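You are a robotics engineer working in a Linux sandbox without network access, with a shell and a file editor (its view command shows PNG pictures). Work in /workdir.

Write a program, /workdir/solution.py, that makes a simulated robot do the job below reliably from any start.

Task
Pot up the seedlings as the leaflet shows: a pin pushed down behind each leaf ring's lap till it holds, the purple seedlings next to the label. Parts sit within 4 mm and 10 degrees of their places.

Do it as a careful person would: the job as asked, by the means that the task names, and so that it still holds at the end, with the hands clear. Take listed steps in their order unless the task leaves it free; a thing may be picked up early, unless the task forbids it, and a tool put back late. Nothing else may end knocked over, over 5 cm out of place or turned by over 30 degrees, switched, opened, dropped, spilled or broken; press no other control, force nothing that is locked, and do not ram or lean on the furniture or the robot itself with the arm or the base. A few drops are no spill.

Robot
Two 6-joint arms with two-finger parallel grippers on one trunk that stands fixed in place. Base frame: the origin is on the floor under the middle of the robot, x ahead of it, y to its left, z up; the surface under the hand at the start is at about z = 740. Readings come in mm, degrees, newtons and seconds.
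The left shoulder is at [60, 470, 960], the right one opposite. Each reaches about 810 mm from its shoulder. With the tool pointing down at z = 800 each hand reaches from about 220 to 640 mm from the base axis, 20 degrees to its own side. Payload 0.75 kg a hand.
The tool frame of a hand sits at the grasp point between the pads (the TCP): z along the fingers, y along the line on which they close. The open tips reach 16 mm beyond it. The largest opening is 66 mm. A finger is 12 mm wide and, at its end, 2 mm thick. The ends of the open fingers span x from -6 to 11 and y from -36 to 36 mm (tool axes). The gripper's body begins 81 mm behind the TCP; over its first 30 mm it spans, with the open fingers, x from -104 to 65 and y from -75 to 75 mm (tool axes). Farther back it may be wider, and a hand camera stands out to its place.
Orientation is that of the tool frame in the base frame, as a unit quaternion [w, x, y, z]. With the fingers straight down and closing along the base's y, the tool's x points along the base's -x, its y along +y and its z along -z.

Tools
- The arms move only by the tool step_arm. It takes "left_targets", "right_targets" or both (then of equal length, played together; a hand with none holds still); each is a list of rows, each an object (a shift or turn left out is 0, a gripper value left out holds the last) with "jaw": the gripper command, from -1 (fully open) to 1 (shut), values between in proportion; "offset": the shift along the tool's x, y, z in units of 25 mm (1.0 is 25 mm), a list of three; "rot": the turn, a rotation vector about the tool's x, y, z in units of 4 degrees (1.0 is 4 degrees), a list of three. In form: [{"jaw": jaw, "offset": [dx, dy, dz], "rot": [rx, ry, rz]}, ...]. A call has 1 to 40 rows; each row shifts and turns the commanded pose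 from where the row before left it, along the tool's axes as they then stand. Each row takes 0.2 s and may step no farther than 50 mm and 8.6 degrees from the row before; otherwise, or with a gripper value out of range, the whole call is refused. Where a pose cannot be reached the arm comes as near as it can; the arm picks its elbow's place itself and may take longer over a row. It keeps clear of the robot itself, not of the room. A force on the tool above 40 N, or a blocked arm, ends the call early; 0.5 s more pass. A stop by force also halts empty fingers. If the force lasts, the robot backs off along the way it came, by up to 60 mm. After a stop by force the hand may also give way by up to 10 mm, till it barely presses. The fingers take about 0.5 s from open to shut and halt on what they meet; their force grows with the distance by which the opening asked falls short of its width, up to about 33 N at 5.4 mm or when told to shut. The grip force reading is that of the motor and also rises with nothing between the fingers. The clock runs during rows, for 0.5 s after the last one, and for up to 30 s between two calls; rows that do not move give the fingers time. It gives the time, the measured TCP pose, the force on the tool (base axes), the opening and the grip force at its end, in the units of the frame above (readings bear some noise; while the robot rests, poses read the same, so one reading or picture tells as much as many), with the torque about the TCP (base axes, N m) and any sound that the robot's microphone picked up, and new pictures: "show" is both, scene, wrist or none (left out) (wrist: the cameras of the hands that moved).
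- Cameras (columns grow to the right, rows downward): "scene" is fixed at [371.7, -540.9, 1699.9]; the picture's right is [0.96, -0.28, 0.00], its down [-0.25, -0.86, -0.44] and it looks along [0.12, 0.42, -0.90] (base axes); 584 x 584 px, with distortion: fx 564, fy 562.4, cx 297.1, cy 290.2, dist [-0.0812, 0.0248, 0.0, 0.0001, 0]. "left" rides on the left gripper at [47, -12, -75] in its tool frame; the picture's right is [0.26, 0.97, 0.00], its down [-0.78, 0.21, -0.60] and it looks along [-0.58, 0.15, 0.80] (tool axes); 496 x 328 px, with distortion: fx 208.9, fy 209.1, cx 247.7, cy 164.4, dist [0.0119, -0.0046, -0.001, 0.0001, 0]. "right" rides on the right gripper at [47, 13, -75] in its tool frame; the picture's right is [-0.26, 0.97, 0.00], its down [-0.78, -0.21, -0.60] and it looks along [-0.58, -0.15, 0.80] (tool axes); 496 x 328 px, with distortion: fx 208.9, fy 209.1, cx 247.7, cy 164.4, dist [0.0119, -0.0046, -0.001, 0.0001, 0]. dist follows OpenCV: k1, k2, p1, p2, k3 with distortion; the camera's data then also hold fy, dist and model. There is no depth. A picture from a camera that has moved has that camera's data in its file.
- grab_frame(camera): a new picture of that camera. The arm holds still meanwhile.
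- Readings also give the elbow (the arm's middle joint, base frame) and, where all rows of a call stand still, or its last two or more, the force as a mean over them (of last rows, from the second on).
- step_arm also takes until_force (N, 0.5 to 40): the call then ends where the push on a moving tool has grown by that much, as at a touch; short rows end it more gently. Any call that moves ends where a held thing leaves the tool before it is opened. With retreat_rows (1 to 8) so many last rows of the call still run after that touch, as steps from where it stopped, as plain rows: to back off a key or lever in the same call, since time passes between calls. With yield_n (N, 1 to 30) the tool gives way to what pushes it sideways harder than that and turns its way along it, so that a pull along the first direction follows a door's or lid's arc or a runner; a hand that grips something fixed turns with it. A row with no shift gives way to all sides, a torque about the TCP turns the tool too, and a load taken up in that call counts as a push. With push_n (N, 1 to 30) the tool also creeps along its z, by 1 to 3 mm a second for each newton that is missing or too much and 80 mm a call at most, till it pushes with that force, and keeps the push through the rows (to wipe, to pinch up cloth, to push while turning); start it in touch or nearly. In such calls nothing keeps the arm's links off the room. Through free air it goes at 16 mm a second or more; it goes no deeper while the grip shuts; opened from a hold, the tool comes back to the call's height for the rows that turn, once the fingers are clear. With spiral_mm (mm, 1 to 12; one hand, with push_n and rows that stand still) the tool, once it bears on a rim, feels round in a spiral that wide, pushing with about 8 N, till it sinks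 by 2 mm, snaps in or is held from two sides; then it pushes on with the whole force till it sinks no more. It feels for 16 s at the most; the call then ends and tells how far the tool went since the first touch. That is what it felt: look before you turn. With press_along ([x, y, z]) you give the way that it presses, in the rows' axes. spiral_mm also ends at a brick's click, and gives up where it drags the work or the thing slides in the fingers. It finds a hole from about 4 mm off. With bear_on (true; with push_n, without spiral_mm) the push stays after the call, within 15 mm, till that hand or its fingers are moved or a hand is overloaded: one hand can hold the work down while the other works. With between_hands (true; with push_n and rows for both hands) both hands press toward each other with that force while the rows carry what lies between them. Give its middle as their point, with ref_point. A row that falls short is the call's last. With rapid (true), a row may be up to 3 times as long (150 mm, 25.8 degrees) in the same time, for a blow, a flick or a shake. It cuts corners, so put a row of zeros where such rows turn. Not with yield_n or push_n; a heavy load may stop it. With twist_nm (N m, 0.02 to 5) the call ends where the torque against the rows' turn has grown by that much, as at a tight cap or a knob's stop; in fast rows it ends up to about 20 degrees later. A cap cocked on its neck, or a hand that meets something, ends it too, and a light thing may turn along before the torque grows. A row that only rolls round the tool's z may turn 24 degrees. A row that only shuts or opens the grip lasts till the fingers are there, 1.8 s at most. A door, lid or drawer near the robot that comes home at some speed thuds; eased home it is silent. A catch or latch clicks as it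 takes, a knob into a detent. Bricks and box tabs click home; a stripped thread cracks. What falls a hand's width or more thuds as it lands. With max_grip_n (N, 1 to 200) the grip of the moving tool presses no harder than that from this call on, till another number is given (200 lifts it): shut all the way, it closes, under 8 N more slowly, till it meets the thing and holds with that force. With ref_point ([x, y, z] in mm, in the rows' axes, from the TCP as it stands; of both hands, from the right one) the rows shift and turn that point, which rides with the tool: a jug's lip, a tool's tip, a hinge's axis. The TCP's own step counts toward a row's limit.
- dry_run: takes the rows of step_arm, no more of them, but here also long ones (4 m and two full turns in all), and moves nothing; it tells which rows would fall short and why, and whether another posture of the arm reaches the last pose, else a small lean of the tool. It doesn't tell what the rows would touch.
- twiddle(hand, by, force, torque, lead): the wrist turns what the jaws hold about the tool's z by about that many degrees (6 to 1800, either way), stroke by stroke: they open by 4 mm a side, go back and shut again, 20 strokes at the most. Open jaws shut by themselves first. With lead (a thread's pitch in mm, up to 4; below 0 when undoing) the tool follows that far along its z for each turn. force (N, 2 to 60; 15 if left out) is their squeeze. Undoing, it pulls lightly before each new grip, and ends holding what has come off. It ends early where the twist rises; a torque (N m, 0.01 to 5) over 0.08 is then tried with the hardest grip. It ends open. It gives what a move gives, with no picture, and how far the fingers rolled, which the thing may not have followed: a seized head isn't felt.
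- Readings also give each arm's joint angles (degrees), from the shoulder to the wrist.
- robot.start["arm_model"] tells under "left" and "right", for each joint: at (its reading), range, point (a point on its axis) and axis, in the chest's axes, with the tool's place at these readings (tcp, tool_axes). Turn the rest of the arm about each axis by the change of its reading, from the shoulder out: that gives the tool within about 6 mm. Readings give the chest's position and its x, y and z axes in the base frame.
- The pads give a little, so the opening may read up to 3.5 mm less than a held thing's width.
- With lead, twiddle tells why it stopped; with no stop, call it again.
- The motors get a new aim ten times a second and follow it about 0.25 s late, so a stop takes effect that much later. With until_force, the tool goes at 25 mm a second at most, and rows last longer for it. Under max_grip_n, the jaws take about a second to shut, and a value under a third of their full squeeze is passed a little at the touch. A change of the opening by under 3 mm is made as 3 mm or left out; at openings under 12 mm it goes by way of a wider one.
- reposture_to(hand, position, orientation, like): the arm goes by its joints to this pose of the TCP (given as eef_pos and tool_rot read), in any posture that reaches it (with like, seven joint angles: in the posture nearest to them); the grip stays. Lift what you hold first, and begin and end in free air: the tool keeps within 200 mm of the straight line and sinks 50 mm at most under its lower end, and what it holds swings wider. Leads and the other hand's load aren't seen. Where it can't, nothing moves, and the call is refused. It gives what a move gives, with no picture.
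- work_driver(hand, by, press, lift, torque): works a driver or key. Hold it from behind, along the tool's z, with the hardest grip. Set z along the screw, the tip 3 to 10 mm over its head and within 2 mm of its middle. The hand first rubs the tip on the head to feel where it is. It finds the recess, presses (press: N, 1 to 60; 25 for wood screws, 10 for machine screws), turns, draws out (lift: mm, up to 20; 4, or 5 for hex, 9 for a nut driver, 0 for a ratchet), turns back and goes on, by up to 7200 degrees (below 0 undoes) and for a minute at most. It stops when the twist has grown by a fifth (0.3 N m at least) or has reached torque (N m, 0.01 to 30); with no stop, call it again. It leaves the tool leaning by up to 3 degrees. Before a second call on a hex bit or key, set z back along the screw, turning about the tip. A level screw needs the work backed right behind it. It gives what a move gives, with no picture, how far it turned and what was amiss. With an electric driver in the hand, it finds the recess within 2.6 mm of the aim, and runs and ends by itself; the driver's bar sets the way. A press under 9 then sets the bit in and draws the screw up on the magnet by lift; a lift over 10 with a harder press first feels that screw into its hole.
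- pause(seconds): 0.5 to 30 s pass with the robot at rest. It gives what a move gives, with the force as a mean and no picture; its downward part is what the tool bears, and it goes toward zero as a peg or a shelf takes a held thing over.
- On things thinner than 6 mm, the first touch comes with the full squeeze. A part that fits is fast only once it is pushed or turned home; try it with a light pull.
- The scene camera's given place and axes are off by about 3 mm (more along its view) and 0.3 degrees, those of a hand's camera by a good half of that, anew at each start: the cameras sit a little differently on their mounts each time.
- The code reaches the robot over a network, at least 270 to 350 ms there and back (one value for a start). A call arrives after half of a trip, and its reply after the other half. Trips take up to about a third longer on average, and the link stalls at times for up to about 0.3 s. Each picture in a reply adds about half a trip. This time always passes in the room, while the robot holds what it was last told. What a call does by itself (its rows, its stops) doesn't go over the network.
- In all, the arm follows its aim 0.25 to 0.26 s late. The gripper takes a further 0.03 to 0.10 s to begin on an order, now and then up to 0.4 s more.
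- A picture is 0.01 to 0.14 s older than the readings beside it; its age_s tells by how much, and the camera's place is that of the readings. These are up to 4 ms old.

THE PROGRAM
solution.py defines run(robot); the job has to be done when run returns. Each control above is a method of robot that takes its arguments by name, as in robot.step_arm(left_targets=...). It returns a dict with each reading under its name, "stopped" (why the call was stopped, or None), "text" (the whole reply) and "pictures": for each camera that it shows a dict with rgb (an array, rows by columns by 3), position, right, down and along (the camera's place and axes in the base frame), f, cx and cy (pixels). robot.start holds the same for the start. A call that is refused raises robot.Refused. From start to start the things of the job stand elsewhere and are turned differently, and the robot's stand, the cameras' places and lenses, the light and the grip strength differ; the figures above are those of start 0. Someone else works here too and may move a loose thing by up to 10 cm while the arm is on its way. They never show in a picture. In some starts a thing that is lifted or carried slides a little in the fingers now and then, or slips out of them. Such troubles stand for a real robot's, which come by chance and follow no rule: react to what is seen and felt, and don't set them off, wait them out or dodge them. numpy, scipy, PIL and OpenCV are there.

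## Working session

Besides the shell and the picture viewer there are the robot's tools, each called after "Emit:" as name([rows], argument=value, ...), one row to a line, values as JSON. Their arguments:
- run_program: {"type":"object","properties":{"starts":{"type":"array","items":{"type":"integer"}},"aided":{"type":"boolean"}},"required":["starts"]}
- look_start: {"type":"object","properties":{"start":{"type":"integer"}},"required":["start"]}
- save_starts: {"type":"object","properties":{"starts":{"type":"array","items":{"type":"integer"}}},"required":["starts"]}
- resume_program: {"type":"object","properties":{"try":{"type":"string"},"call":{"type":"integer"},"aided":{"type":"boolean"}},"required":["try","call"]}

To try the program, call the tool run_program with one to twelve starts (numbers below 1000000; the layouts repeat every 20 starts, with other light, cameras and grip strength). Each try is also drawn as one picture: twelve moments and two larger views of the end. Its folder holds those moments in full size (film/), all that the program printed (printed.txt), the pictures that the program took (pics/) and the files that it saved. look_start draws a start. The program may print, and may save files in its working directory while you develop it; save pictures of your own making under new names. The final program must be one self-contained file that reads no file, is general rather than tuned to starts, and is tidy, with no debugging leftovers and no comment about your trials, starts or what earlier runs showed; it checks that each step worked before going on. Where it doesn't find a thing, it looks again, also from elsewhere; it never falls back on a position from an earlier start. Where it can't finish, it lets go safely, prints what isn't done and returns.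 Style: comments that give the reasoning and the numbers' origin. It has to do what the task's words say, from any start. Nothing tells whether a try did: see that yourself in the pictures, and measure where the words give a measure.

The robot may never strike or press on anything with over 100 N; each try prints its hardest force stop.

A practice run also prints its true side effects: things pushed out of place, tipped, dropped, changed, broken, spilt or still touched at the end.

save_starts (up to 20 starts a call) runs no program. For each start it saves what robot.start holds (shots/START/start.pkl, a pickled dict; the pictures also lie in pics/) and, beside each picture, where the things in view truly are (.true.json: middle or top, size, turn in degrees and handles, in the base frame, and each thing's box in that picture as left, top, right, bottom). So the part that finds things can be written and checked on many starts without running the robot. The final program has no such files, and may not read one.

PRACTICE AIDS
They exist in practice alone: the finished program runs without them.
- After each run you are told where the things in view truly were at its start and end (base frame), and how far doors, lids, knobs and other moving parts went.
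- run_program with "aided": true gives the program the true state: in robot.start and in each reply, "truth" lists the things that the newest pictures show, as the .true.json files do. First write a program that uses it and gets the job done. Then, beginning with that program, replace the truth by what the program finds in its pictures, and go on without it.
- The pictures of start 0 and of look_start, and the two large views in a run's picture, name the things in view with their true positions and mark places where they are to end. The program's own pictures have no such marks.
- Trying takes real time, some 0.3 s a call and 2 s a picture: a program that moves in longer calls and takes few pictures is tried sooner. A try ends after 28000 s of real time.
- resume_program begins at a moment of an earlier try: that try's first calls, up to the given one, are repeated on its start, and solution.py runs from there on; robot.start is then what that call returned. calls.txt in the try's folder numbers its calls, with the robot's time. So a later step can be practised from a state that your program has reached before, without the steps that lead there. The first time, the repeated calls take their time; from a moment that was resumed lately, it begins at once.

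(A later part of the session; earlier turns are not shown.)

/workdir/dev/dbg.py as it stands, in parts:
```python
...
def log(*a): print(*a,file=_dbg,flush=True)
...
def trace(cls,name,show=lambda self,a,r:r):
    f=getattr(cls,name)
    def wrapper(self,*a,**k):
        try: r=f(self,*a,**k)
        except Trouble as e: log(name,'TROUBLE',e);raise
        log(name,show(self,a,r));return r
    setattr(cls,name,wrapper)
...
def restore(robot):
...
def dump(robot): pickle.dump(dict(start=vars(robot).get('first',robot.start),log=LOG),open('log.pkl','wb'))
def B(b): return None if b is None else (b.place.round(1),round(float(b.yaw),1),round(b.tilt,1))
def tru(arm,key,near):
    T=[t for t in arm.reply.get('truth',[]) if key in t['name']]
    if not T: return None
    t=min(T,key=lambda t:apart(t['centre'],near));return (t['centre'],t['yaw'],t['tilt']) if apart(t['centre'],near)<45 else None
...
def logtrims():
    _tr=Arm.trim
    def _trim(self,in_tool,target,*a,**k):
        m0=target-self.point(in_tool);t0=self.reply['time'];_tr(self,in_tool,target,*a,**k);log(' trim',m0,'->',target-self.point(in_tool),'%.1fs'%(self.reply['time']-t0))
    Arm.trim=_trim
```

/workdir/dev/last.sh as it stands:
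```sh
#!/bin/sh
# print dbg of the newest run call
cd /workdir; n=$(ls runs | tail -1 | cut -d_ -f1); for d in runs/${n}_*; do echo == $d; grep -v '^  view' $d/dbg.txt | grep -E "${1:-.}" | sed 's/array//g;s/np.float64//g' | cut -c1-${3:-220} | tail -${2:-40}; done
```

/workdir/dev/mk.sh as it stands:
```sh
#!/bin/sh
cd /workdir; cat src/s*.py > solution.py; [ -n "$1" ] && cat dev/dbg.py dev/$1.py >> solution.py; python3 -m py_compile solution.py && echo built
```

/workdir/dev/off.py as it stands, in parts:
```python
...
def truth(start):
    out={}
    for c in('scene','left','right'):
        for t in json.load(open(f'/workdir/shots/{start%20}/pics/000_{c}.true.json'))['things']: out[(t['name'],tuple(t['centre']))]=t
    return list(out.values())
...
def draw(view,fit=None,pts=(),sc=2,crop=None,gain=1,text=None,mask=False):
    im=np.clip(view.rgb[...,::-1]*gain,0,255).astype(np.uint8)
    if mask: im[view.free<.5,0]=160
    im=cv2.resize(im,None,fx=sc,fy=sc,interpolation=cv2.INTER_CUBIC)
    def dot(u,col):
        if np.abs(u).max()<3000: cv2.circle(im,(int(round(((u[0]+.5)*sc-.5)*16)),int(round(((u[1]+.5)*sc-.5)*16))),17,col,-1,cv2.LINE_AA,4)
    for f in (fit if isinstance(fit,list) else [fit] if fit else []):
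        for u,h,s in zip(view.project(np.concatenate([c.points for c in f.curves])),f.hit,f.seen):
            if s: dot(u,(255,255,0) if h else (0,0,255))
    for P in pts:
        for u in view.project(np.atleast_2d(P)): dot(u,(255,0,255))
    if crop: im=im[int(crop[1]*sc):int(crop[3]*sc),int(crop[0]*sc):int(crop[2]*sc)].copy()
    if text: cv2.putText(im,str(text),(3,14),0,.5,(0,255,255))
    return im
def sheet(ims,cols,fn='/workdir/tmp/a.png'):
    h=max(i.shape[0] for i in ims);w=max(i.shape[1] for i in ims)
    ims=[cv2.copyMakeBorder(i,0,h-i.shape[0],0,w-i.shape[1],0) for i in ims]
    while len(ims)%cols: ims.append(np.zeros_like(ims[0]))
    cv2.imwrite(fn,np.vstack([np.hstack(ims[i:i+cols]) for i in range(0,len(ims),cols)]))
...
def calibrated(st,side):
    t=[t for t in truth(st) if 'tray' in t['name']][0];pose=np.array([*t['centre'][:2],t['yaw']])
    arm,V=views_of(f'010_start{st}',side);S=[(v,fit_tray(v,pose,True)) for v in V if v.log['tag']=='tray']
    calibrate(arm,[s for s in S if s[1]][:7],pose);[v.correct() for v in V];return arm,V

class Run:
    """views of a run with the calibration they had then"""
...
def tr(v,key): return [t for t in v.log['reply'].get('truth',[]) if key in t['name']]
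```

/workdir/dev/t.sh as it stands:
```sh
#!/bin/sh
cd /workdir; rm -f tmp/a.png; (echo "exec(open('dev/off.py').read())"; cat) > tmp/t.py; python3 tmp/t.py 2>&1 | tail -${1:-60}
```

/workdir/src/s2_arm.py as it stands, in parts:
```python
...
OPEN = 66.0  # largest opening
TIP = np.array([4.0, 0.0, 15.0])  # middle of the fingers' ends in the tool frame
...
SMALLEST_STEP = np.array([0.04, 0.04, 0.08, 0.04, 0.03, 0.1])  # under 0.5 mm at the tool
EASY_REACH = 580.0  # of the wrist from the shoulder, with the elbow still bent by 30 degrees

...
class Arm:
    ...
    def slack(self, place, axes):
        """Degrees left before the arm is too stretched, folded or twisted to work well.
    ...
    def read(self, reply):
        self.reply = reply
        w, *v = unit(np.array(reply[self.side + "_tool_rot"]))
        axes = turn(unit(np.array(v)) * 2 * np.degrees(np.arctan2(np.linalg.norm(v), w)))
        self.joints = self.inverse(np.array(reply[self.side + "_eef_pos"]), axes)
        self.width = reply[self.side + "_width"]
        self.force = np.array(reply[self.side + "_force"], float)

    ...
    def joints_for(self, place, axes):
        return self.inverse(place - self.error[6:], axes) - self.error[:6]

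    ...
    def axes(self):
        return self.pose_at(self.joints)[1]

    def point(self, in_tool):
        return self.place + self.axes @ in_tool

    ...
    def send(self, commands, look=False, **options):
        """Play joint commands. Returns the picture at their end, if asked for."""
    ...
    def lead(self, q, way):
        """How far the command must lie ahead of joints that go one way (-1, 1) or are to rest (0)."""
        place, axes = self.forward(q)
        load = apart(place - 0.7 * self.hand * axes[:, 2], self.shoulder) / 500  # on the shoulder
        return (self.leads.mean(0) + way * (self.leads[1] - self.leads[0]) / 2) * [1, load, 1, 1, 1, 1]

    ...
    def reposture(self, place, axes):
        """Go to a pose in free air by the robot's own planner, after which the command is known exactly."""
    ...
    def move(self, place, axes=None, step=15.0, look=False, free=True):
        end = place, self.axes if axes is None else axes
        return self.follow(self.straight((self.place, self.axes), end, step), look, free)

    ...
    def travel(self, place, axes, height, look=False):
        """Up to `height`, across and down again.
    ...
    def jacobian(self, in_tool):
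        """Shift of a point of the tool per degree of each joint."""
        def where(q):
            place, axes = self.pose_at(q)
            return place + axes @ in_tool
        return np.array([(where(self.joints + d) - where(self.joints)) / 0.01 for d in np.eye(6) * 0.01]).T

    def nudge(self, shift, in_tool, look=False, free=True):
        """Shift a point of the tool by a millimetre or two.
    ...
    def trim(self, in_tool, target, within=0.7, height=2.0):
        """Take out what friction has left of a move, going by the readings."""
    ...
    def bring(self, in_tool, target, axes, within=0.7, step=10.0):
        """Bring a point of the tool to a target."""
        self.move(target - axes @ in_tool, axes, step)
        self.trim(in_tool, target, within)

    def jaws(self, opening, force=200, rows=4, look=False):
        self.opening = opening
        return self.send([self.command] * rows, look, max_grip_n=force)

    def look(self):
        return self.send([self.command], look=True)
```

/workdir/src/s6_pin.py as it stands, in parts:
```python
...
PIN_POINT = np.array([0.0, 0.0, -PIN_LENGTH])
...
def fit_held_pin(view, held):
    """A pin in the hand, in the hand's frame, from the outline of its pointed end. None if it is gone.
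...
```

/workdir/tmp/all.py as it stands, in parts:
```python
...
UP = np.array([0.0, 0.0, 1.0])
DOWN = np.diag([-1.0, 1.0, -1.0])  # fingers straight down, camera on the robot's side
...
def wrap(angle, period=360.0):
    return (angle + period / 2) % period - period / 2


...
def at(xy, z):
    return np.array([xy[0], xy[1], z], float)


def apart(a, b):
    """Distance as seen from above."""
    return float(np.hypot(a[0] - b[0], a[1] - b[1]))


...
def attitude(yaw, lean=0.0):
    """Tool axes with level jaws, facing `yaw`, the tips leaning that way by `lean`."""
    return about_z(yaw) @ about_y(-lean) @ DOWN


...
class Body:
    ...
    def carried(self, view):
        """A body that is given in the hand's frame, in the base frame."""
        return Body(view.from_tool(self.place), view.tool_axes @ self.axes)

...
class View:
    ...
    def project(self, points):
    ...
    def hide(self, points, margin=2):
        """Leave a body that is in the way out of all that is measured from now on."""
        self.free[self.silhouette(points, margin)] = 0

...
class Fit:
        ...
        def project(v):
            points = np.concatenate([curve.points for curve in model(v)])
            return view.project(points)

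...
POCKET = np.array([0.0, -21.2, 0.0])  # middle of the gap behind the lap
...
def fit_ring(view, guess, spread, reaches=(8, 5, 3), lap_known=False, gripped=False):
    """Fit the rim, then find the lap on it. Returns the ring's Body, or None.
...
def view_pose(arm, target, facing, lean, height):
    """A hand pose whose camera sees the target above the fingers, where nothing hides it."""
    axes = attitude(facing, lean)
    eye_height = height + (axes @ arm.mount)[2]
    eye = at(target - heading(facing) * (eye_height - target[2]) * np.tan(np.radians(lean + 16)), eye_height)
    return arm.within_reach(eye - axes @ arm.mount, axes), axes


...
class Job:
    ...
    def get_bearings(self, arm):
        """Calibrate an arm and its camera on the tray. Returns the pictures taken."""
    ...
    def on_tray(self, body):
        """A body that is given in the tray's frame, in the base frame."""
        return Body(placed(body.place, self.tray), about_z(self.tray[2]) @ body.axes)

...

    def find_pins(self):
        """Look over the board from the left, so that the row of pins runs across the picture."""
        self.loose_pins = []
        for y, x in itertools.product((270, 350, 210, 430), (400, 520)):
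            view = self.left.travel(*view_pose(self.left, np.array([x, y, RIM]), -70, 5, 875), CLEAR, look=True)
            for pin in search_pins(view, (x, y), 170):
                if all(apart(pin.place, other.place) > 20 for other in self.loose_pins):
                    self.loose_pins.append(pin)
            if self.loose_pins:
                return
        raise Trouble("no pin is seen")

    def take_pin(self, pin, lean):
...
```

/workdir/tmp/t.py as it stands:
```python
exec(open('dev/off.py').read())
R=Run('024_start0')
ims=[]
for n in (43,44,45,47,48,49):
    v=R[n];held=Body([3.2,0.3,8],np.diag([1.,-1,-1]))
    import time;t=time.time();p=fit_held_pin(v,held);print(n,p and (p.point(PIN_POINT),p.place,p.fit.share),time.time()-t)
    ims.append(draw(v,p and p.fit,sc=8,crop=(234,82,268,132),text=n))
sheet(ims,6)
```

```bash
cd /workdir && python3 - <<'E'
s=open('src/s2_arm.py').read()
s=s.replace('''    def jaws(self''','''    def press(self, in_tool, target, most):
        """Push a point of the tool straight down to a target, or until a snap is heard or it bears `most` newtons.

        Sending the tool deeper would not do: under load the shoulder lags behind and the wrist
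        doesn't, which swings the tips out by half the lag. So the load is put on shoulder and
        elbow in small steps, and the wrist keeps the point over the target. Returns whether it snapped.
        """
        load, share, snapped = 0.0, 1.0, False  # `share` of a step turns into motion, the rest into load
        for _ in range(40):
            height = self.point(in_tool)[2]
            if snapped or load > most or height < target[2]:
                break
            step = 3 + load / 5
            self.bear(in_tool, at(target, height - share * step), load + (1 - share) * step * SPRING)
            snapped = "snap" in self.reply["text"]
            share = (share + np.clip((height - self.point(in_tool)[2]) / step, 0, 1)) / 2
            load = max((self.command - self.joints - self.lead(self.joints, 1))[1] / self.give(in_tool)[1], 0)
        for rest in np.arange(load - 6, 0, -6):
            self.bear(in_tool, at(target, self.point(in_tool)[2]), rest)
        self.nudge(at(target - self.point(in_tool), 0), in_tool, free=False)
        return snapped

    def give(self, in_tool):
        """Degrees by which shoulder and elbow yield to each newton from below."""
        return -np.degrees(self.jacobian(in_tool)[2]) * [0, 1, 1, 0, 0, 0] / STIFFNESS

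    def bear(self, in_tool, target, load):
        """One step of `press`: the commands that hold a point at a target against a load."""
        miss = target - self.point(in_tool)
        change = self.joints_for(self.place + miss * UP, self.axes) - self.joints
        change[3:5] += np.linalg.solve(self.jacobian(in_tool)[:2, 3:5], miss[:2])
        way = np.r_[0, 1, 0, np.clip(change[3:5] / 0.1, -1, 1), 0]
        q = self.joints + change
        command = q + self.lead(q, way) + load * self.give(in_tool)
        self.send([(self.command + command) / 2, command])

    def jaws(self''')
s=s.replace('''EASY_REACH = 580''','''STIFFNESS = 2400.0  # of shoulder and elbow, in N mm per degree
SPRING = 0.4  # what that makes at the tips, in N per mm upward, as measured against the tray
EASY_REACH = 580''')
open('src/s2_arm.py','w').write(s)
E
cat > dev/e12.py <<'E'
trace(Job,'find_pins',lambda s,a,r:[(x.place,x.score) for x in s.loose_pins])
logtrims()
trace(Arm,'bear',lambda s,a,r:('miss',(s.point(a[0])-a[1])[:2],'z %.1f'%s.point(a[0])[2],'load %.1f'%a[2],'F',s.force,'c-q',(s.command-s.joints)[1:5],tru(s,'pin',s.place)))
def run(robot):
    j=restore(robot);a=j.left
    try:
        a.reposture(a.place,a.axes)
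        for k in (3,4):
            if not j.loose_pins: j.find_pins()
            held=j.take_pin(j.loose_pins.pop(0),0)
            ring=j.on_tray(j.rings[k]);axes=attitude(j.tray[2]+180-15,0);tip=held.point(PIN_POINT)
            for h in (30,7):
                v=a.travel(ring.point(POCKET)+h*UP-axes@tip,axes,850*(h>20),look=True)
                if h>20: held=fit_held_pin(v,held);tip=held.point(PIN_POINT)
                v.hide(held.carried(v).point([[0,0,0],PIN_POINT]),3)
                ring=fit_ring(v,ring,[3,3,2,1,1],lap_known=True);log(v.n,h,tip,B(ring),ring.lap,ring.fit.share,tru(a,'ring',ring.place))
            goal=ring.point(POCKET)
            def st(tag): log(tag,'tip-goal',a.point(tip)-goal,'F',a.force,'w',a.width,tru(a,'pin',a.place),tru(a,'ring',ring.place))
            a.trim(tip,goal+4*UP,0.6);a.look();st('above')
            a.move(a.place+(goal-6*UP-a.point(tip))*UP,step=3.,look=True,free=False);st('in')
            log(a.press(tip,goal-28*UP,24));a.look();st('pressed')
            a.jaws(20,look=True);st('open')
            a.move(a.place+40*UP,look=True,free=False);st('up')
            a.opening=OPEN
    except Trouble as e: log('TROUBLE',e)
    finally: dump(robot)
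E
dev/mk.sh e12
```

```text
built
```

Emit:
resume_program(try="024_start0", call=139, aided=true)

```text
start 0: the program ran to its end; ended at 474 s after 45 calls; force stops 0; side effects: none; picture: runs/029_start0/film.png
truly, at the start (base frame, mm): black potting tray middle [503.0, -23.0, 757.0], turned -97.0 degrees; rolled leaf ring middle [373.0, 390.0, 765.0], turned -78.0 degrees; green plug seedling middle [385.0, -238.0, 789.0], turned -86.0 degrees; rolled leaf ring middle [369.0, 315.0, 765.0], turned -133.0 degrees; green plug seedling middle [505.0, -309.0, 789.0], turned -86.0 degrees; rolled leaf ring middle [457.0, 384.0, 765.0], turned -33.0 degrees; green plug seedling middle [397.0, -397.0, 789.0], turned -86.0 degrees; rolled leaf ring middle [452.0, 308.0, 765.0], turned -88.0 degrees; purple plug seedling middle [499.0, -229.0, 789.0], turned -86.0 degrees; rolled leaf ring middle [539.0, 382.0, 765.0], turned -113.0 degrees; purple plug seedling middle [391.0, -317.0, 789.0], turned -86.0 degrees; rolled leaf ring middle [535.0, 302.0, 765.0], turned -58.0 degrees; purple plug seedling middle [516.0, -404.0, 789.0], turned 121.0 degrees; yellow row label middle [594.0, -282.0, 789.0], turned -86.0 degrees; parts board middle [475.0, -311.0, 754.0], turned -86.0 degrees; seed cloth middle [677.0, -500.0, 764.0], its own corners [[578.0, -481.0, 754.0], [652.0, -509.0, 741.0], [769.0, -518.0, 741.0], [669.0, -460.0, 778.0]], 14% lying open
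truly, at the end (base frame, mm): black potting tray middle [430.0, 78.0, 757.0], turned -179.0 degrees; rolled leaf ring middle [430.0, 125.0, 771.0], turned 178.0 degrees; green plug seedling middle [385.0, -238.0, 789.0], turned -86.0 degrees; rolled leaf ring middle [499.0, 128.0, 775.0], turned -179.0 degrees; green plug seedling middle [505.0, -309.0, 789.0], turned -86.0 degrees; rolled leaf ring middle [501.0, 56.0, 771.0], turned -174.0 degrees; green plug seedling middle [397.0, -397.0, 789.0], turned -86.0 degrees; rolled leaf ring middle [361.0, 53.0, 771.0], turned 177.0 degrees; purple plug seedling middle [499.0, -229.0, 789.0], turned -86.0 degrees; rolled leaf ring middle [430.0, 54.0, 771.0], turned -178.0 degrees; purple plug seedling middle [391.0, -317.0, 789.0], turned -86.0 degrees; rolled leaf ring middle [359.0, 124.0, 771.0], turned -178.0 degrees; purple plug seedling middle [516.0, -404.0, 789.0], turned 121.0 degrees; yellow row label middle [594.0, -282.0, 789.0], turned -86.0 degrees; palm rib pin middle [430.0, 143.0, 786.0], turned -141.0 degrees; palm rib pin middle [499.0, 228.0, 768.0], turned 177.0 degrees
```

```bash
cd /workdir && dev/last.sh . 80 200
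```

```text
== runs/029_start0
state /workdir/runs/024_start0/rings.state
find_pins [(([409., 230., 788.]), (20.12303352355957)), (([453., 228., 788.]), (17.010133743286133)), (([365., 235., 788.]), (15.274280548095703)), (([542., 220., 788.]), (15.206246376037598)), (([495
 trim [-0.5   0.65  1.02] -> [-0.5   0.65  1.02] 0.0s
2 30 [ 6.99 -0.09 46.88] (([355.7, 120.3, 789.7]), -179.0, 0.9) True 1.0 ([359.0, 125.0, 771.0], -179.0, 0)
3 7 [ 6.99 -0.09 46.88] (([355.7, 120.4, 789.3]), -178.5, 1.0) True 1.0 ([359.0, 125.0, 771.0], -179.0, 0)
 trim [ 0.03  0.67 -4.93] -> [ 0.07 -0.46 -0.49] 1.9s
above tip-goal [ 0.42 -0.04  4.56] F [-0.1 -1.1 -1.2] w 1.3 ([359.0, 144.0, 814.0], -142.0, 1) ([359.0, 125.0, 771.0], -179.0, 0)
in tip-goal [ 0.81 -0.3  -6.27] F [ 2.3 -2.1 -1.2] w 1.3 ([360.0, 143.0, 803.0], -142.0, 1) ([359.0, 125.0, 771.0], -179.0, 0)
bear ('miss', ([ 2.05, -2.11]), 'z 780.6', 'load 0.0', 'F', ([-0.4,  1.2,  3. ]), 'c-q', ([-0.34, -0.33, -0.14,  0.05]), ([360.0, 142.0, 801.0], -142.0, 2))
bear ('miss', ([ 0.22, -0.18]), 'z 778.1', 'load 0.1', 'F', ([-2.3,  3.7,  2.5]), 'c-q', ([-0.32, -0.44, -0.09,  0.07]), ([359.0, 144.0, 798.0], -142.0, 2))
bear ('miss', ([ 1.68, -1.59]), 'z 777.3', 'load 0.3', 'F', ([ 1. , -0.3,  3.5]), 'c-q', ([-0.14, -0.32, -0.03, -0.2 ]), ([360.0, 143.0, 798.0], -142.0, 2))
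bear ('miss', ([-0.84,  0.85]), 'z 773.4', 'load 1.7', 'F', ([-1. ,  1.5,  3.5]), 'c-q', ([-0.28, -0.4 ,  0.02,  0.11]), ([358.0, 145.0, 794.0], -142.0, 3))
bear ('miss', ([ 1.7 , -1.26]), 'z 771.4', 'load 0.6', 'F', ([ 1.1, -0.4,  4. ]), 'c-q', ([-0.24, -0.29, -0.03, -0.11]), ([360.0, 143.0, 792.0], -143.0, 1))
bear ('miss', ([ 0.58, -1.26]), 'z 770.7', 'load 0.9', 'F', ([-1.7,  2.6,  4.6]), 'c-q', ([ 0.04, -0.44,  0.01,  0.27]), ([360.0, 143.0, 791.0], -142.0, 1))
bear ('miss', ([ 0.23, -0.15]), 'z 767.9', 'load 2.8', 'F', ([-2.1,  3.5,  6.2]), 'c-q', ([-0.07, -0.08,  0.27,  0.03]), ([359.0, 144.0, 788.0], -142.0, 1))
 SOUND  0.0, 0.0002], [0.0, 1.0, 0.0], [-0.0002, 0.0, 1.0]] heard: snap
bear ('miss', ([-0.17, -0.34]), 'z 765.4', 'load 2.0', 'F', ([-2.4,  1.5, 10.7]), 'c-q', ([-0.06, -0.24,  0.09, -0.38]), ([359.0, 143.0, 786.0], -142.0, 1))
True
pressed tip-goal [ -0.15  -0.03 -23.75] F [-0.6  0.4  1.6] w 1.3 ([359.0, 144.0, 786.0], -143.0, 1) ([359.0, 125.0, 772.0], -178.0, 4)
open tip-goal [  0.24  -0.33 -23.67] F [-0.2  1.2 -0.2] w 20.5 ([358.0, 142.0, 786.0], -143.0, 4) ([359.0, 124.0, 771.0], -178.0, 0)
up tip-goal [ 1.24 -1.62 18.57] F [ 1.3 -0.4 -1. ] w 20.5 ([358.0, 142.0, 786.0], -143.0, 4) ([359.0, 124.0, 771.0], -178.0, 0)
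 trim [-1.71  0.54 -1.7 ] -> [ 0.9  -0.36 -1.5 ] 1.7s
10 30 [ 4.95  0.31 49.73] (([425.5, 119.8, 789.5]), 176.6, 0.9) True 1.0 ([429.0, 125.0, 771.0], 177.0, 0)
11 7 [ 4.95  0.31 49.73] (([425.3, 119.8, 789.1]), 176.8, 0.9) True 1.0 ([429.0, 125.0, 771.0], 177.0, 0)
 trim [-0.12 -1.32 -2.96] -> [0.43 0.27 0.52] 3.6s
above tip-goal [-0.43 -0.27  3.48] F [ 0.4 -0.3 -2.1] w 1.3 ([430.0, 143.0, 813.0], -141.0, 0) ([429.0, 125.0, 771.0], 177.0, 0)
in tip-goal [ 0.36  0.04 -4.77] F [-1.1  0.6 -2. ] w 1.3 ([431.0, 143.0, 804.0], -142.0, 0) ([429.0, 125.0, 771.0], 177.0, 0)
bear ('miss', ([ 1.85, -1.27]), 'z 782.5', 'load 0.0', 'F', ([-1. ,  1.3,  3. ]), 'c-q', ([-0.37, -0.41, -0.2 , -0.16]), ([432.0, 142.0, 803.0], -142.0, 0))
bear ('miss', ([-1.5 ,  1.53]), 'z 779.3', 'load 0.5', 'F', ([-6.5,  6.9,  2.6]), 'c-q', ([-0.46, -0.51, -0.04, -0.33]), ([428.0, 145.0, 800.0], -142.0, 2))
bear ('miss', ([0.21, 0.91]), 'z 777.7', 'load 0.1', 'F', ([-4.7,  4.7,  2.2]), 'c-q', ([-0.35, -0.42, -0.21, -0.73]), ([430.0, 144.0, 798.0], -142.0, 2))
bear ('miss', ([ 1.68, -0.23]), 'z 776.5', 'load 0.6', 'F', ([-1.2,  1.4,  2.9]), 'c-q', ([-0.21, -0.5 , -0.29, -0.13]), ([431.0, 143.0, 797.0], -142.0, 2))
bear ('miss', ([-0.45, -0.5 ]), 'z 774.4', 'load 1.5', 'F', ([-1.7,  2.3,  2.5]), 'c-q', ([-0.19, -0.36,  0.16,  0.02]), ([429.0, 143.0, 795.0], -141.0, 2))
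bear ('miss', ([-0.1 ,  1.23]), 'z 771.0', 'load 1.6', 'F', ([-5.7,  5.8,  4.7]), 'c-q', ([-0.27, -0.44,  0.06, -0.41]), ([430.0, 144.0, 791.0], -141.0, 1))
bear ('miss', ([ 0.84, -0.81]), 'z 769.2', 'load 0.9', 'F', ([1. , 0. , 3.9]), 'c-q', ([-0.16, -0.47, -0.01, -0.18]), ([431.0, 143.0, 790.0], -142.0, 3))
bear ('miss', ([ 1.26, -0.4 ]), 'z 767.7', 'load 1.6', 'F', ([-0.7,  0.8,  5.7]), 'c-q', ([-0.11, -0.22, -0.06, -0.19]), ([431.0, 143.0, 788.0], -141.0, 3))
 SOUND  0.0, 0.0001], [0.0, 1.0, 0.0], [-0.0001, 0.0, 1.0]] heard: snap
bear ('miss', ([0.08, 0.93]), 'z 765.4', 'load 2.0', 'F', ([-4.1,  5. , 10.3]), 'c-q', ([-0.05, -0.42, -0.21, -0.08]), ([430.0, 144.0, 786.0], -141.0, 1))
True
pressed tip-goal [  0.38   0.52 -23.18] F [ 1.5 -0.5  0.7] w 1.3 ([431.0, 144.0, 786.0], -141.0, 1) ([430.0, 125.0, 772.0], 178.0, 2)
open tip-goal [  1.25  -0.39 -23.21] F [ 3.6 -3.5 -2.6] w 20.5 ([430.0, 143.0, 786.0], -141.0, 3) ([430.0, 125.0, 771.0], 178.0, 0)
up tip-goal [ 1.11 -0.67 20.47] F [-0.4 -0.6 -0.7] w 20.5 ([430.0, 143.0, 786.0], -141.0, 3) ([430.0, 125.0, 771.0], 178.0, 0)
```

```bash
cd /workdir && ls tmp | head -50; for d in runs/00[3-9]*; do echo $d $(ls $d/pics/*.png | wc -l); done; sed -n 1,25p runs/005_start10/solution.py | cut -c1-200
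```

```text
a.png
all.py
an.py
b.png
c.png
err.pkl
err2.pkl
r.py
t.py
t2.py
trayfit.pkl
w
runs/003_start0 22
runs/004_start10 4
runs/005_start10 12
runs/006_start10 10
runs/007_start0 4
runs/008_start10 24
runs/009_start0 12
import numpy as np, cv2, pickle
from scipy.spatial.transform import Rotation as Rot

def q2R(q): return Rot.from_quat([q[1],q[2],q[3],q[0]]).as_matrix()
DOWN=np.diag([-1.,1,-1])
def Rz(d): return Rot.from_euler('z',d,degrees=True).as_matrix()
def Ry(d): return Rot.from_euler('y',d,degrees=True).as_matrix()
def Rx(d): return Rot.from_euler('x',d,degrees=True).as_matrix()
LOG=[]
class Arm:
    def __init__(s,robot,side):
        s.robot=robot; s.side=side; s.take(robot.start); s.cp=s.p.copy(); s.cR=s.R.copy(); s.jaw=-1
    def take(s,r):
        s.r=r; s.p=np.array(r[s.side+'_eef_pos'],float); s.R=q2R(r[s.side+'_tool_rot'])
    def rows(s,p,R,jaw=None,step=30,turn=6,n=None):
        rv=Rot.from_matrix(s.cR.T@R).as_rotvec()
        d=np.array(p,float)-s.cp
        if n is None: n=max(1,int(np.ceil(max(np.linalg.norm(d)/step,np.degrees(np.linalg.norm(rv))/turn))))
        out=[];Rc=s.cR
        if jaw is not None: s.jaw=jaw
        for i in range(n):
            out.append(dict(jaw=float(s.jaw),offset=(Rc.T@d/n/25).tolist(),rot=(np.degrees(rv)/n/4).tolist()))
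            Rc=Rc@Rot.from_rotvec(rv/n).as_matrix()
        s.cp=np.array(p,float);s.cR=R
        return out
```

```bash
cd /workdir && python3 - <<'E'
import glob,cv2,numpy as np
fs=sorted(glob.glob('runs/00[3-9]*/pics/*.png'))
sc=[]
for f in fs:
    im=cv2.imread(f)
    if 'scene' in f: continue
    w=((im.min(2)>170)&(im.max(2).astype(int)-im.min(2)<40)).mean();sc.append((w,f))
sc.sort(reverse=True)
ims=[]
for w,f in sc[:12]:
    im=cv2.resize(cv2.imread(f),None,fx=.7,fy=.7,interpolation=cv2.INTER_AREA);cv2.putText(im,f[5:].replace('/pics',''),(3,14),0,.45,(0,0,255));ims.append(im)
cv2.imwrite('tmp/a.png',np.vstack([np.hstack(ims[i:i+4]) for i in(0,4,8)]))
E
```

```text
(no output)
```

View /workdir/tmp/a.png

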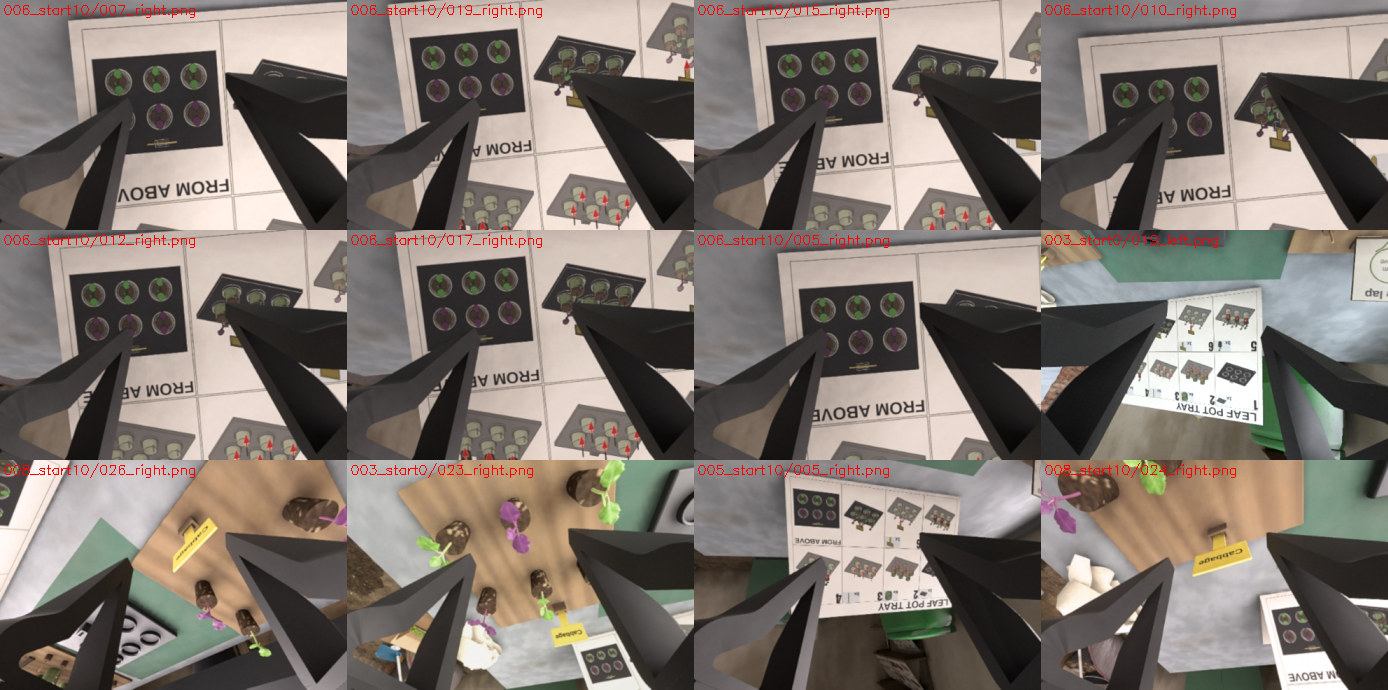

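```bash
cd /workdir && python3 - <<'E'
import cv2,numpy as np
a=cv2.imread('runs/006_start10/pics/019_right.png');b=cv2.imread('runs/006_start10/pics/017_right.png')
def z(im,x0,y0,x1,y1,s): return cv2.resize(im[y0:y1,x0:x1][::-1,::-1],None,fx=s,fy=s,interpolation=cv2.INTER_LANCZOS4)
ims=[z(a,100,228,250,328,5),z(a,275,228,425,328,5),z(b,265,40,415,140,5),z(b,70,30,235,140,4.545)]
ims=[cv2.resize(i,(750,500)) for i in ims]
cv2.imwrite('tmp/a.png',np.vstack([np.hstack(ims[:2]),np.hstack(ims[2:])]))
E
```

```text
(no output)
```

View /workdir/tmp/a.png

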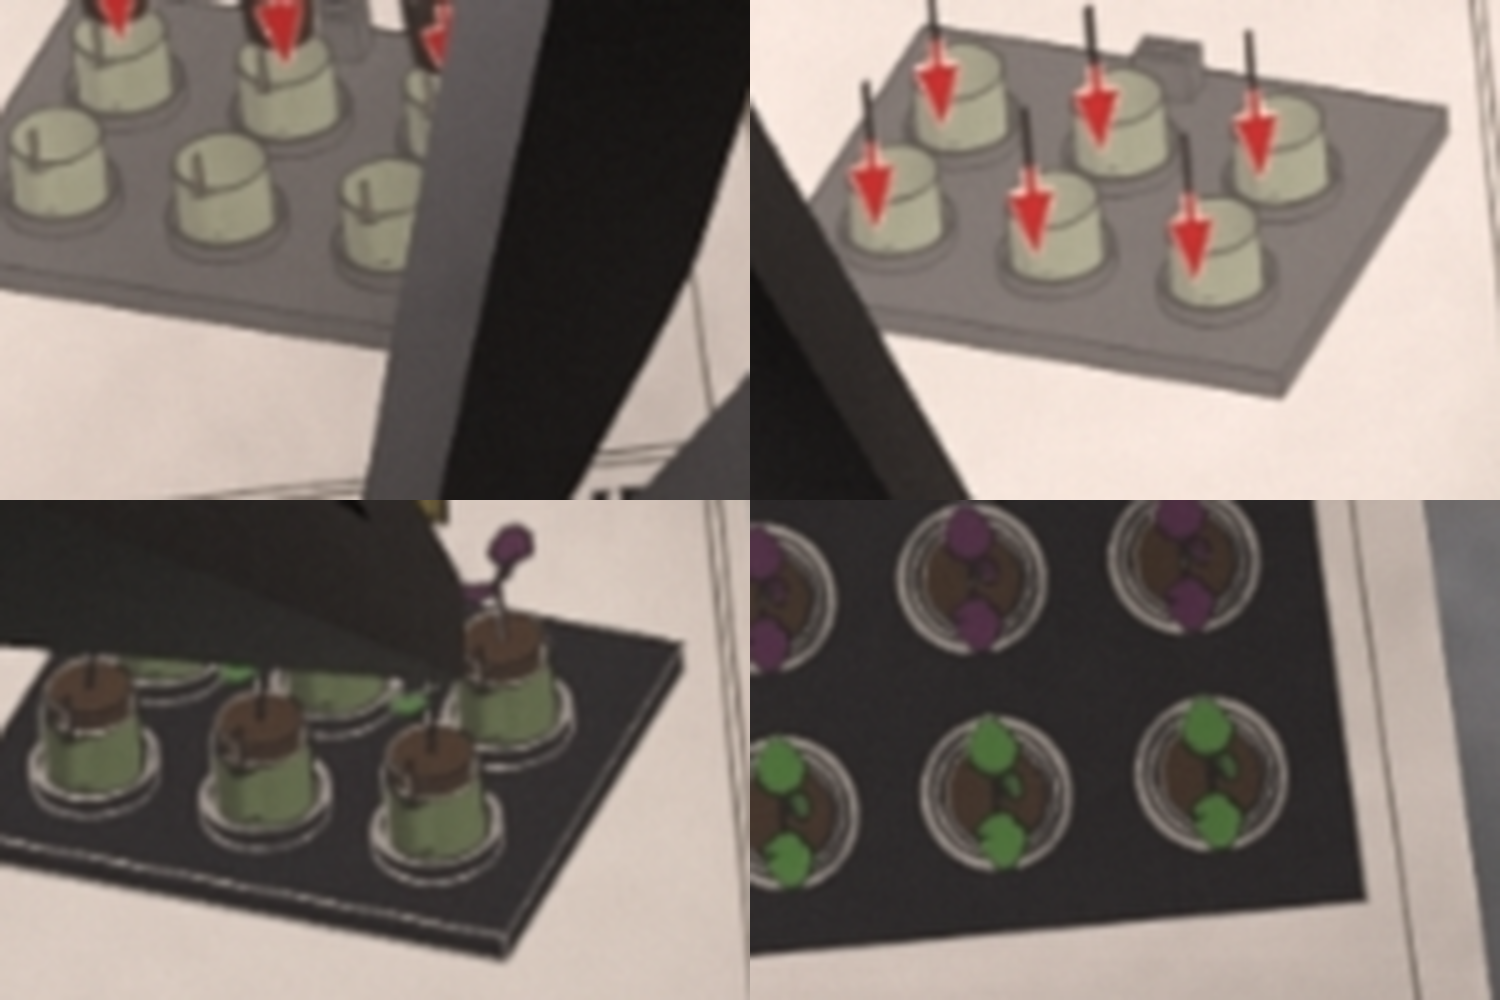

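```bash
cd /workdir && dev/t.sh <<'E'
ims=[]
for st in (10,12):
    arm,V=calibrated(st,'right');V=[v for v in V if v.log['tag']=='board']
    T=[t for t in truth(st) if 'seedling' in t['name'] or 'label' in t['name']]
    print([(t['name'][:6],t['centre'],t['yaw'],t['size']) for t in T])
    for v in V[:3]:
        ims.append(draw(v,pts=[np.array([at(t['centre'],748) for t in T])],sc=1.25,text=v.eye.round(0)))
sheet(ims,3)
E
```

```text
[('green ', [281.0, -239.0, 789.0], -83.0, [33.0, 46.0, 81.0]), ('green ', [405.0, -305.0, 789.0], -83.0, [33.0, 46.0, 81.0]), ('green ', [287.0, -411.0, 789.0], -171.0, [33.0, 46.0, 81.0]), ('purple', [395.0, -225.0, 789.0], -83.0, [33.0, 46.0, 81.0]), ('purple', [291.0, -319.0, 789.0], -83.0, [33.0, 46.0, 81.0]), ('purple', [415.0, -384.0, 789.0], -83.0, [33.0, 46.0, 81.0]), ('yellow', [493.0, -273.0, 789.0], -83.0, [56.0, 2.0, 82.0])]
Traceback (most recent call last):
  File "/workdir/tmp/t.py", line 8, in <module>
    ims.append(draw(v,pts=[np.array([at(t['centre'],748) for t in T])],sc=1.25,text=v.eye.round(0)))
               ~~~~^^^^^^^^^^^^^^^^^^^^^^^^^^^^^^^^^^^^^^^^^^^^^^^^^^^^^^^^^^^^^^^^^^^^^^^^^^^^^^^^
  File "<string>", line 27, in draw
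ValueError: The truth value of an array with more than one element is ambiguous. Use a.any() or a.all()
```

View /workdir/tmp/a.png

```text
The path /workdir/tmp/a.png does not exist. Please provide a valid path.
```

```bash
cd /workdir && sed -i 's/    if text: cv2/    if text is not None: cv2/' dev/off.py && cat > dev/e14.py <<'E'
def run(robot):
    j=Job(robot);a=j.right
    try:
        for x in j.left,j.right: x.reposture(x.shoulder+[250,0,10],DOWN)
        j.get_bearings(a);t=tru(a,'tray',j.tray);log(j.tray,t)
        S=[t for t in robot.start['truth'] if 'seedling' in t['name']];L=[t for t in robot.start['truth'] if 'label' in t['name']][0]
        def orbit(c,poses):
            for f,lean,h in poses:
                p,A=view_pose(a,c,f,lean,h)
                if a.slack(p,A)>-3: a.travel(p,A,h,look=True)
        near=sorted(S,key=lambda t:apart(t['centre'],a.shoulder))
        for s in near[:2]:
            log(s);orbit(at(s['centre'],800),[(f,l,852) for f,l in((-130,5),(-90,25),(-45,5),(0,35),(0,-14),(45,5),(90,25),(135,5))])
        orbit(at(L['centre'],800),[(f,l,860) for f,l in((-30,10),(10,30),(50,10),(90,0))])
        for s,force in zip(sorted(near[:6],key=lambda t:t['name']),(3,5,8,12,12,12)):
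            if force>10 and s is not sorted(near[:6],key=lambda t:t['name'])[3]: continue
            facing=min((wrap(s['yaw']+90),wrap(s['yaw']-90)),key=abs);A=attitude(facing,0);c=at(s['centre'],783)
            a.opening=OPEN;a.travel(c+60*UP-A@TIP,A,850,look=True);a.bring(TIP,c,A,1.);a.look()
            a.jaws(0,force,8,look=True);log(s['name'],force,'w',a.width,a.reply['right_grip_force'],a.point(TIP),tru(a,'seedl',c))
            a.move(a.place+30*UP,look=True);log('  up w',a.width,a.reply['right_grip_force'],a.point(TIP),tru(a,'seedl',c))
            a.move(a.place-30*UP,step=6,free=False);a.jaws(OPEN);a.move(a.place+60*UP,look=True);log('  after',tru(a,'seedl',c))
    except Trouble as e: log('TROUBLE',e)
    finally: dump(robot)
E
dev/mk.sh e14
```

```text
built
```

Emit:
run_program(starts=[0], aided=true)

```text
start 0: the program ran to its end; ended at 243 s after 64 calls; force stops 0; side effects: none; picture: runs/030_start0/film.png
truly, at the start (base frame, mm): black potting tray middle [503.0, -23.0, 757.0], turned -97.0 degrees; rolled leaf ring middle [373.0, 390.0, 765.0], turned -78.0 degrees; green plug seedling middle [385.0, -238.0, 789.0], turned -86.0 degrees; rolled leaf ring middle [369.0, 315.0, 765.0], turned -133.0 degrees; green plug seedling middle [505.0, -309.0, 789.0], turned -86.0 degrees; rolled leaf ring middle [457.0, 384.0, 765.0], turned -33.0 degrees; green plug seedling middle [397.0, -397.0, 789.0], turned -86.0 degrees; rolled leaf ring middle [452.0, 308.0, 765.0], turned -88.0 degrees; purple plug seedling middle [499.0, -229.0, 789.0], turned -86.0 degrees; rolled leaf ring middle [539.0, 382.0, 765.0], turned -113.0 degrees; purple plug seedling middle [391.0, -317.0, 789.0], turned -86.0 degrees;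 rolled leaf ring middle [535.0, 302.0, 765.0], turned -58.0 degrees; purple plug seedling middle [516.0, -404.0, 789.0], turned 121.0 degrees; yellow row label middle [594.0, -282.0, 789.0], turned -86.0 degrees; parts board middle [475.0, -311.0, 754.0], turned -86.0 degrees; seed cloth middle [677.0, -500.0, 764.0], its own corners [[578.0, -481.0, 754.0], [652.0, -509.0, 741.0], [769.0, -518.0, 741.0], [669.0, -460.0, 778.0]], 14% lying open
truly, at the end (base frame, mm): black potting tray middle [503.0, -23.0, 757.0], turned -97.0 degrees; rolled leaf ring middle [373.0, 390.0, 765.0], turned -78.0 degrees; green plug seedling middle [387.0, -238.0, 789.0], turned -85.0 degrees; rolled leaf ring middle [369.0, 315.0, 765.0], turned -133.0 degrees; green plug seedling middle [506.0, -308.0, 789.0], turned -86.0 degrees; rolled leaf ring middle [457.0, 384.0, 765.0], turned -33.0 degrees; green plug seedling middle [400.0, -397.0, 789.0], turned -86.0 degrees; rolled leaf ring middle [452.0, 308.0, 765.0], turned -88.0 degrees; purple plug seedling middle [499.0, -229.0, 789.0], turned -86.0 degrees; rolled leaf ring middle [539.0, 382.0, 765.0], turned -113.0 degrees; purple plug seedling middle [392.0, -316.0, 789.0], turned -86.0 degrees; rolled leaf ring middle [535.0, 302.0, 765.0], turned -58.0 degrees; purple plug seedling middle [516.0, -404.0, 789.0], turned 121.0 degrees; yellow row label middle [594.0, -282.0, 789.0], turned -86.0 degrees; parts board middle [475.0, -311.0, 754.0], turned -86.0 degrees; parts board middle [489.0, 314.0, 786.0], turned -93.0 degrees
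```

```bash
cd /workdir && dev/last.sh . 80 200; dev/t.sh <<'E'
R=Run('030_start0');print(len(R.log))
ims=[]
for n in range(9,29):
    v=R[n];T=min(tr(v,'seedl') if n<25 else tr(v,'label'),key=lambda t:np.linalg.norm(v.project(at(t['centre'],800))-[248,95]))
    u=v.project(at(T['centre'],790)).clip([60,65],[430,260]);ims.append(draw(v,sc=2.6,crop=(u[0]-60,u[1]-65,u[0]+60,u[1]+65),text=n,gain=1.2))
sheet(ims,5)
E
```

```text
== runs/030_start0
[504.02 -22.52 -96.5 ] ([503.0, -23.0, 757.0], -97.0, 0)
{'name': 'green plug seedling', 'centre': [397.0, -397.0, 789.0], 'size': [33.0, 46.0, 81.0], 'yaw': -86.0, 'tilt': 0, 'foot_top_z': [748.0, 829.0]}
{'name': 'purple plug seedling', 'centre': [391.0, -317.0, 789.0], 'size': [33.0, 46.0, 81.0], 'yaw': -86.0, 'tilt': 0, 'foot_top_z': [748.0, 829.0]}
green plug seedling 3 w 27.5 3.5 [ 397.6  -396.73  783.27] ([397.0, -396.0, 789.0], -86.0, 2)
  up w 27.5 3.4 [ 397.97 -396.64  812.85] ([398.0, -395.0, 819.0], -86.0, 2)
  after ([400.0, -397.0, 789.0], -86.0, 0)
green plug seedling 5 w 27.3 3.6 [ 384.61 -238.82  783.24] ([385.0, -238.0, 789.0], -86.0, 0)
  up w 27.3 4.4 [ 385.12 -238.23  810.82] ([386.0, -238.0, 816.0], -85.0, 0)
  after ([387.0, -238.0, 789.0], -85.0, 0)
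green plug seedling 8 w 25.3 7.1 [ 505.83 -308.14  783.48] ([506.0, -308.0, 789.0], -86.0, 1)
  up w 25.3 6.4 [ 505.4  -307.6   813.58] ([505.0, -308.0, 819.0], -86.0, 1)
  after ([506.0, -308.0, 789.0], -86.0, 0)
purple plug seedling 12 w 23.8 10.1 [ 391.35 -316.81  783.61] ([390.0, -316.0, 789.0], -86.0, 2)
  up w 23.1 9.5 [ 391.77 -315.84  813.6 ] ([391.0, -315.0, 819.0], -86.0, 1)
  after ([392.0, -316.0, 789.0], -86.0, 0)
48
```

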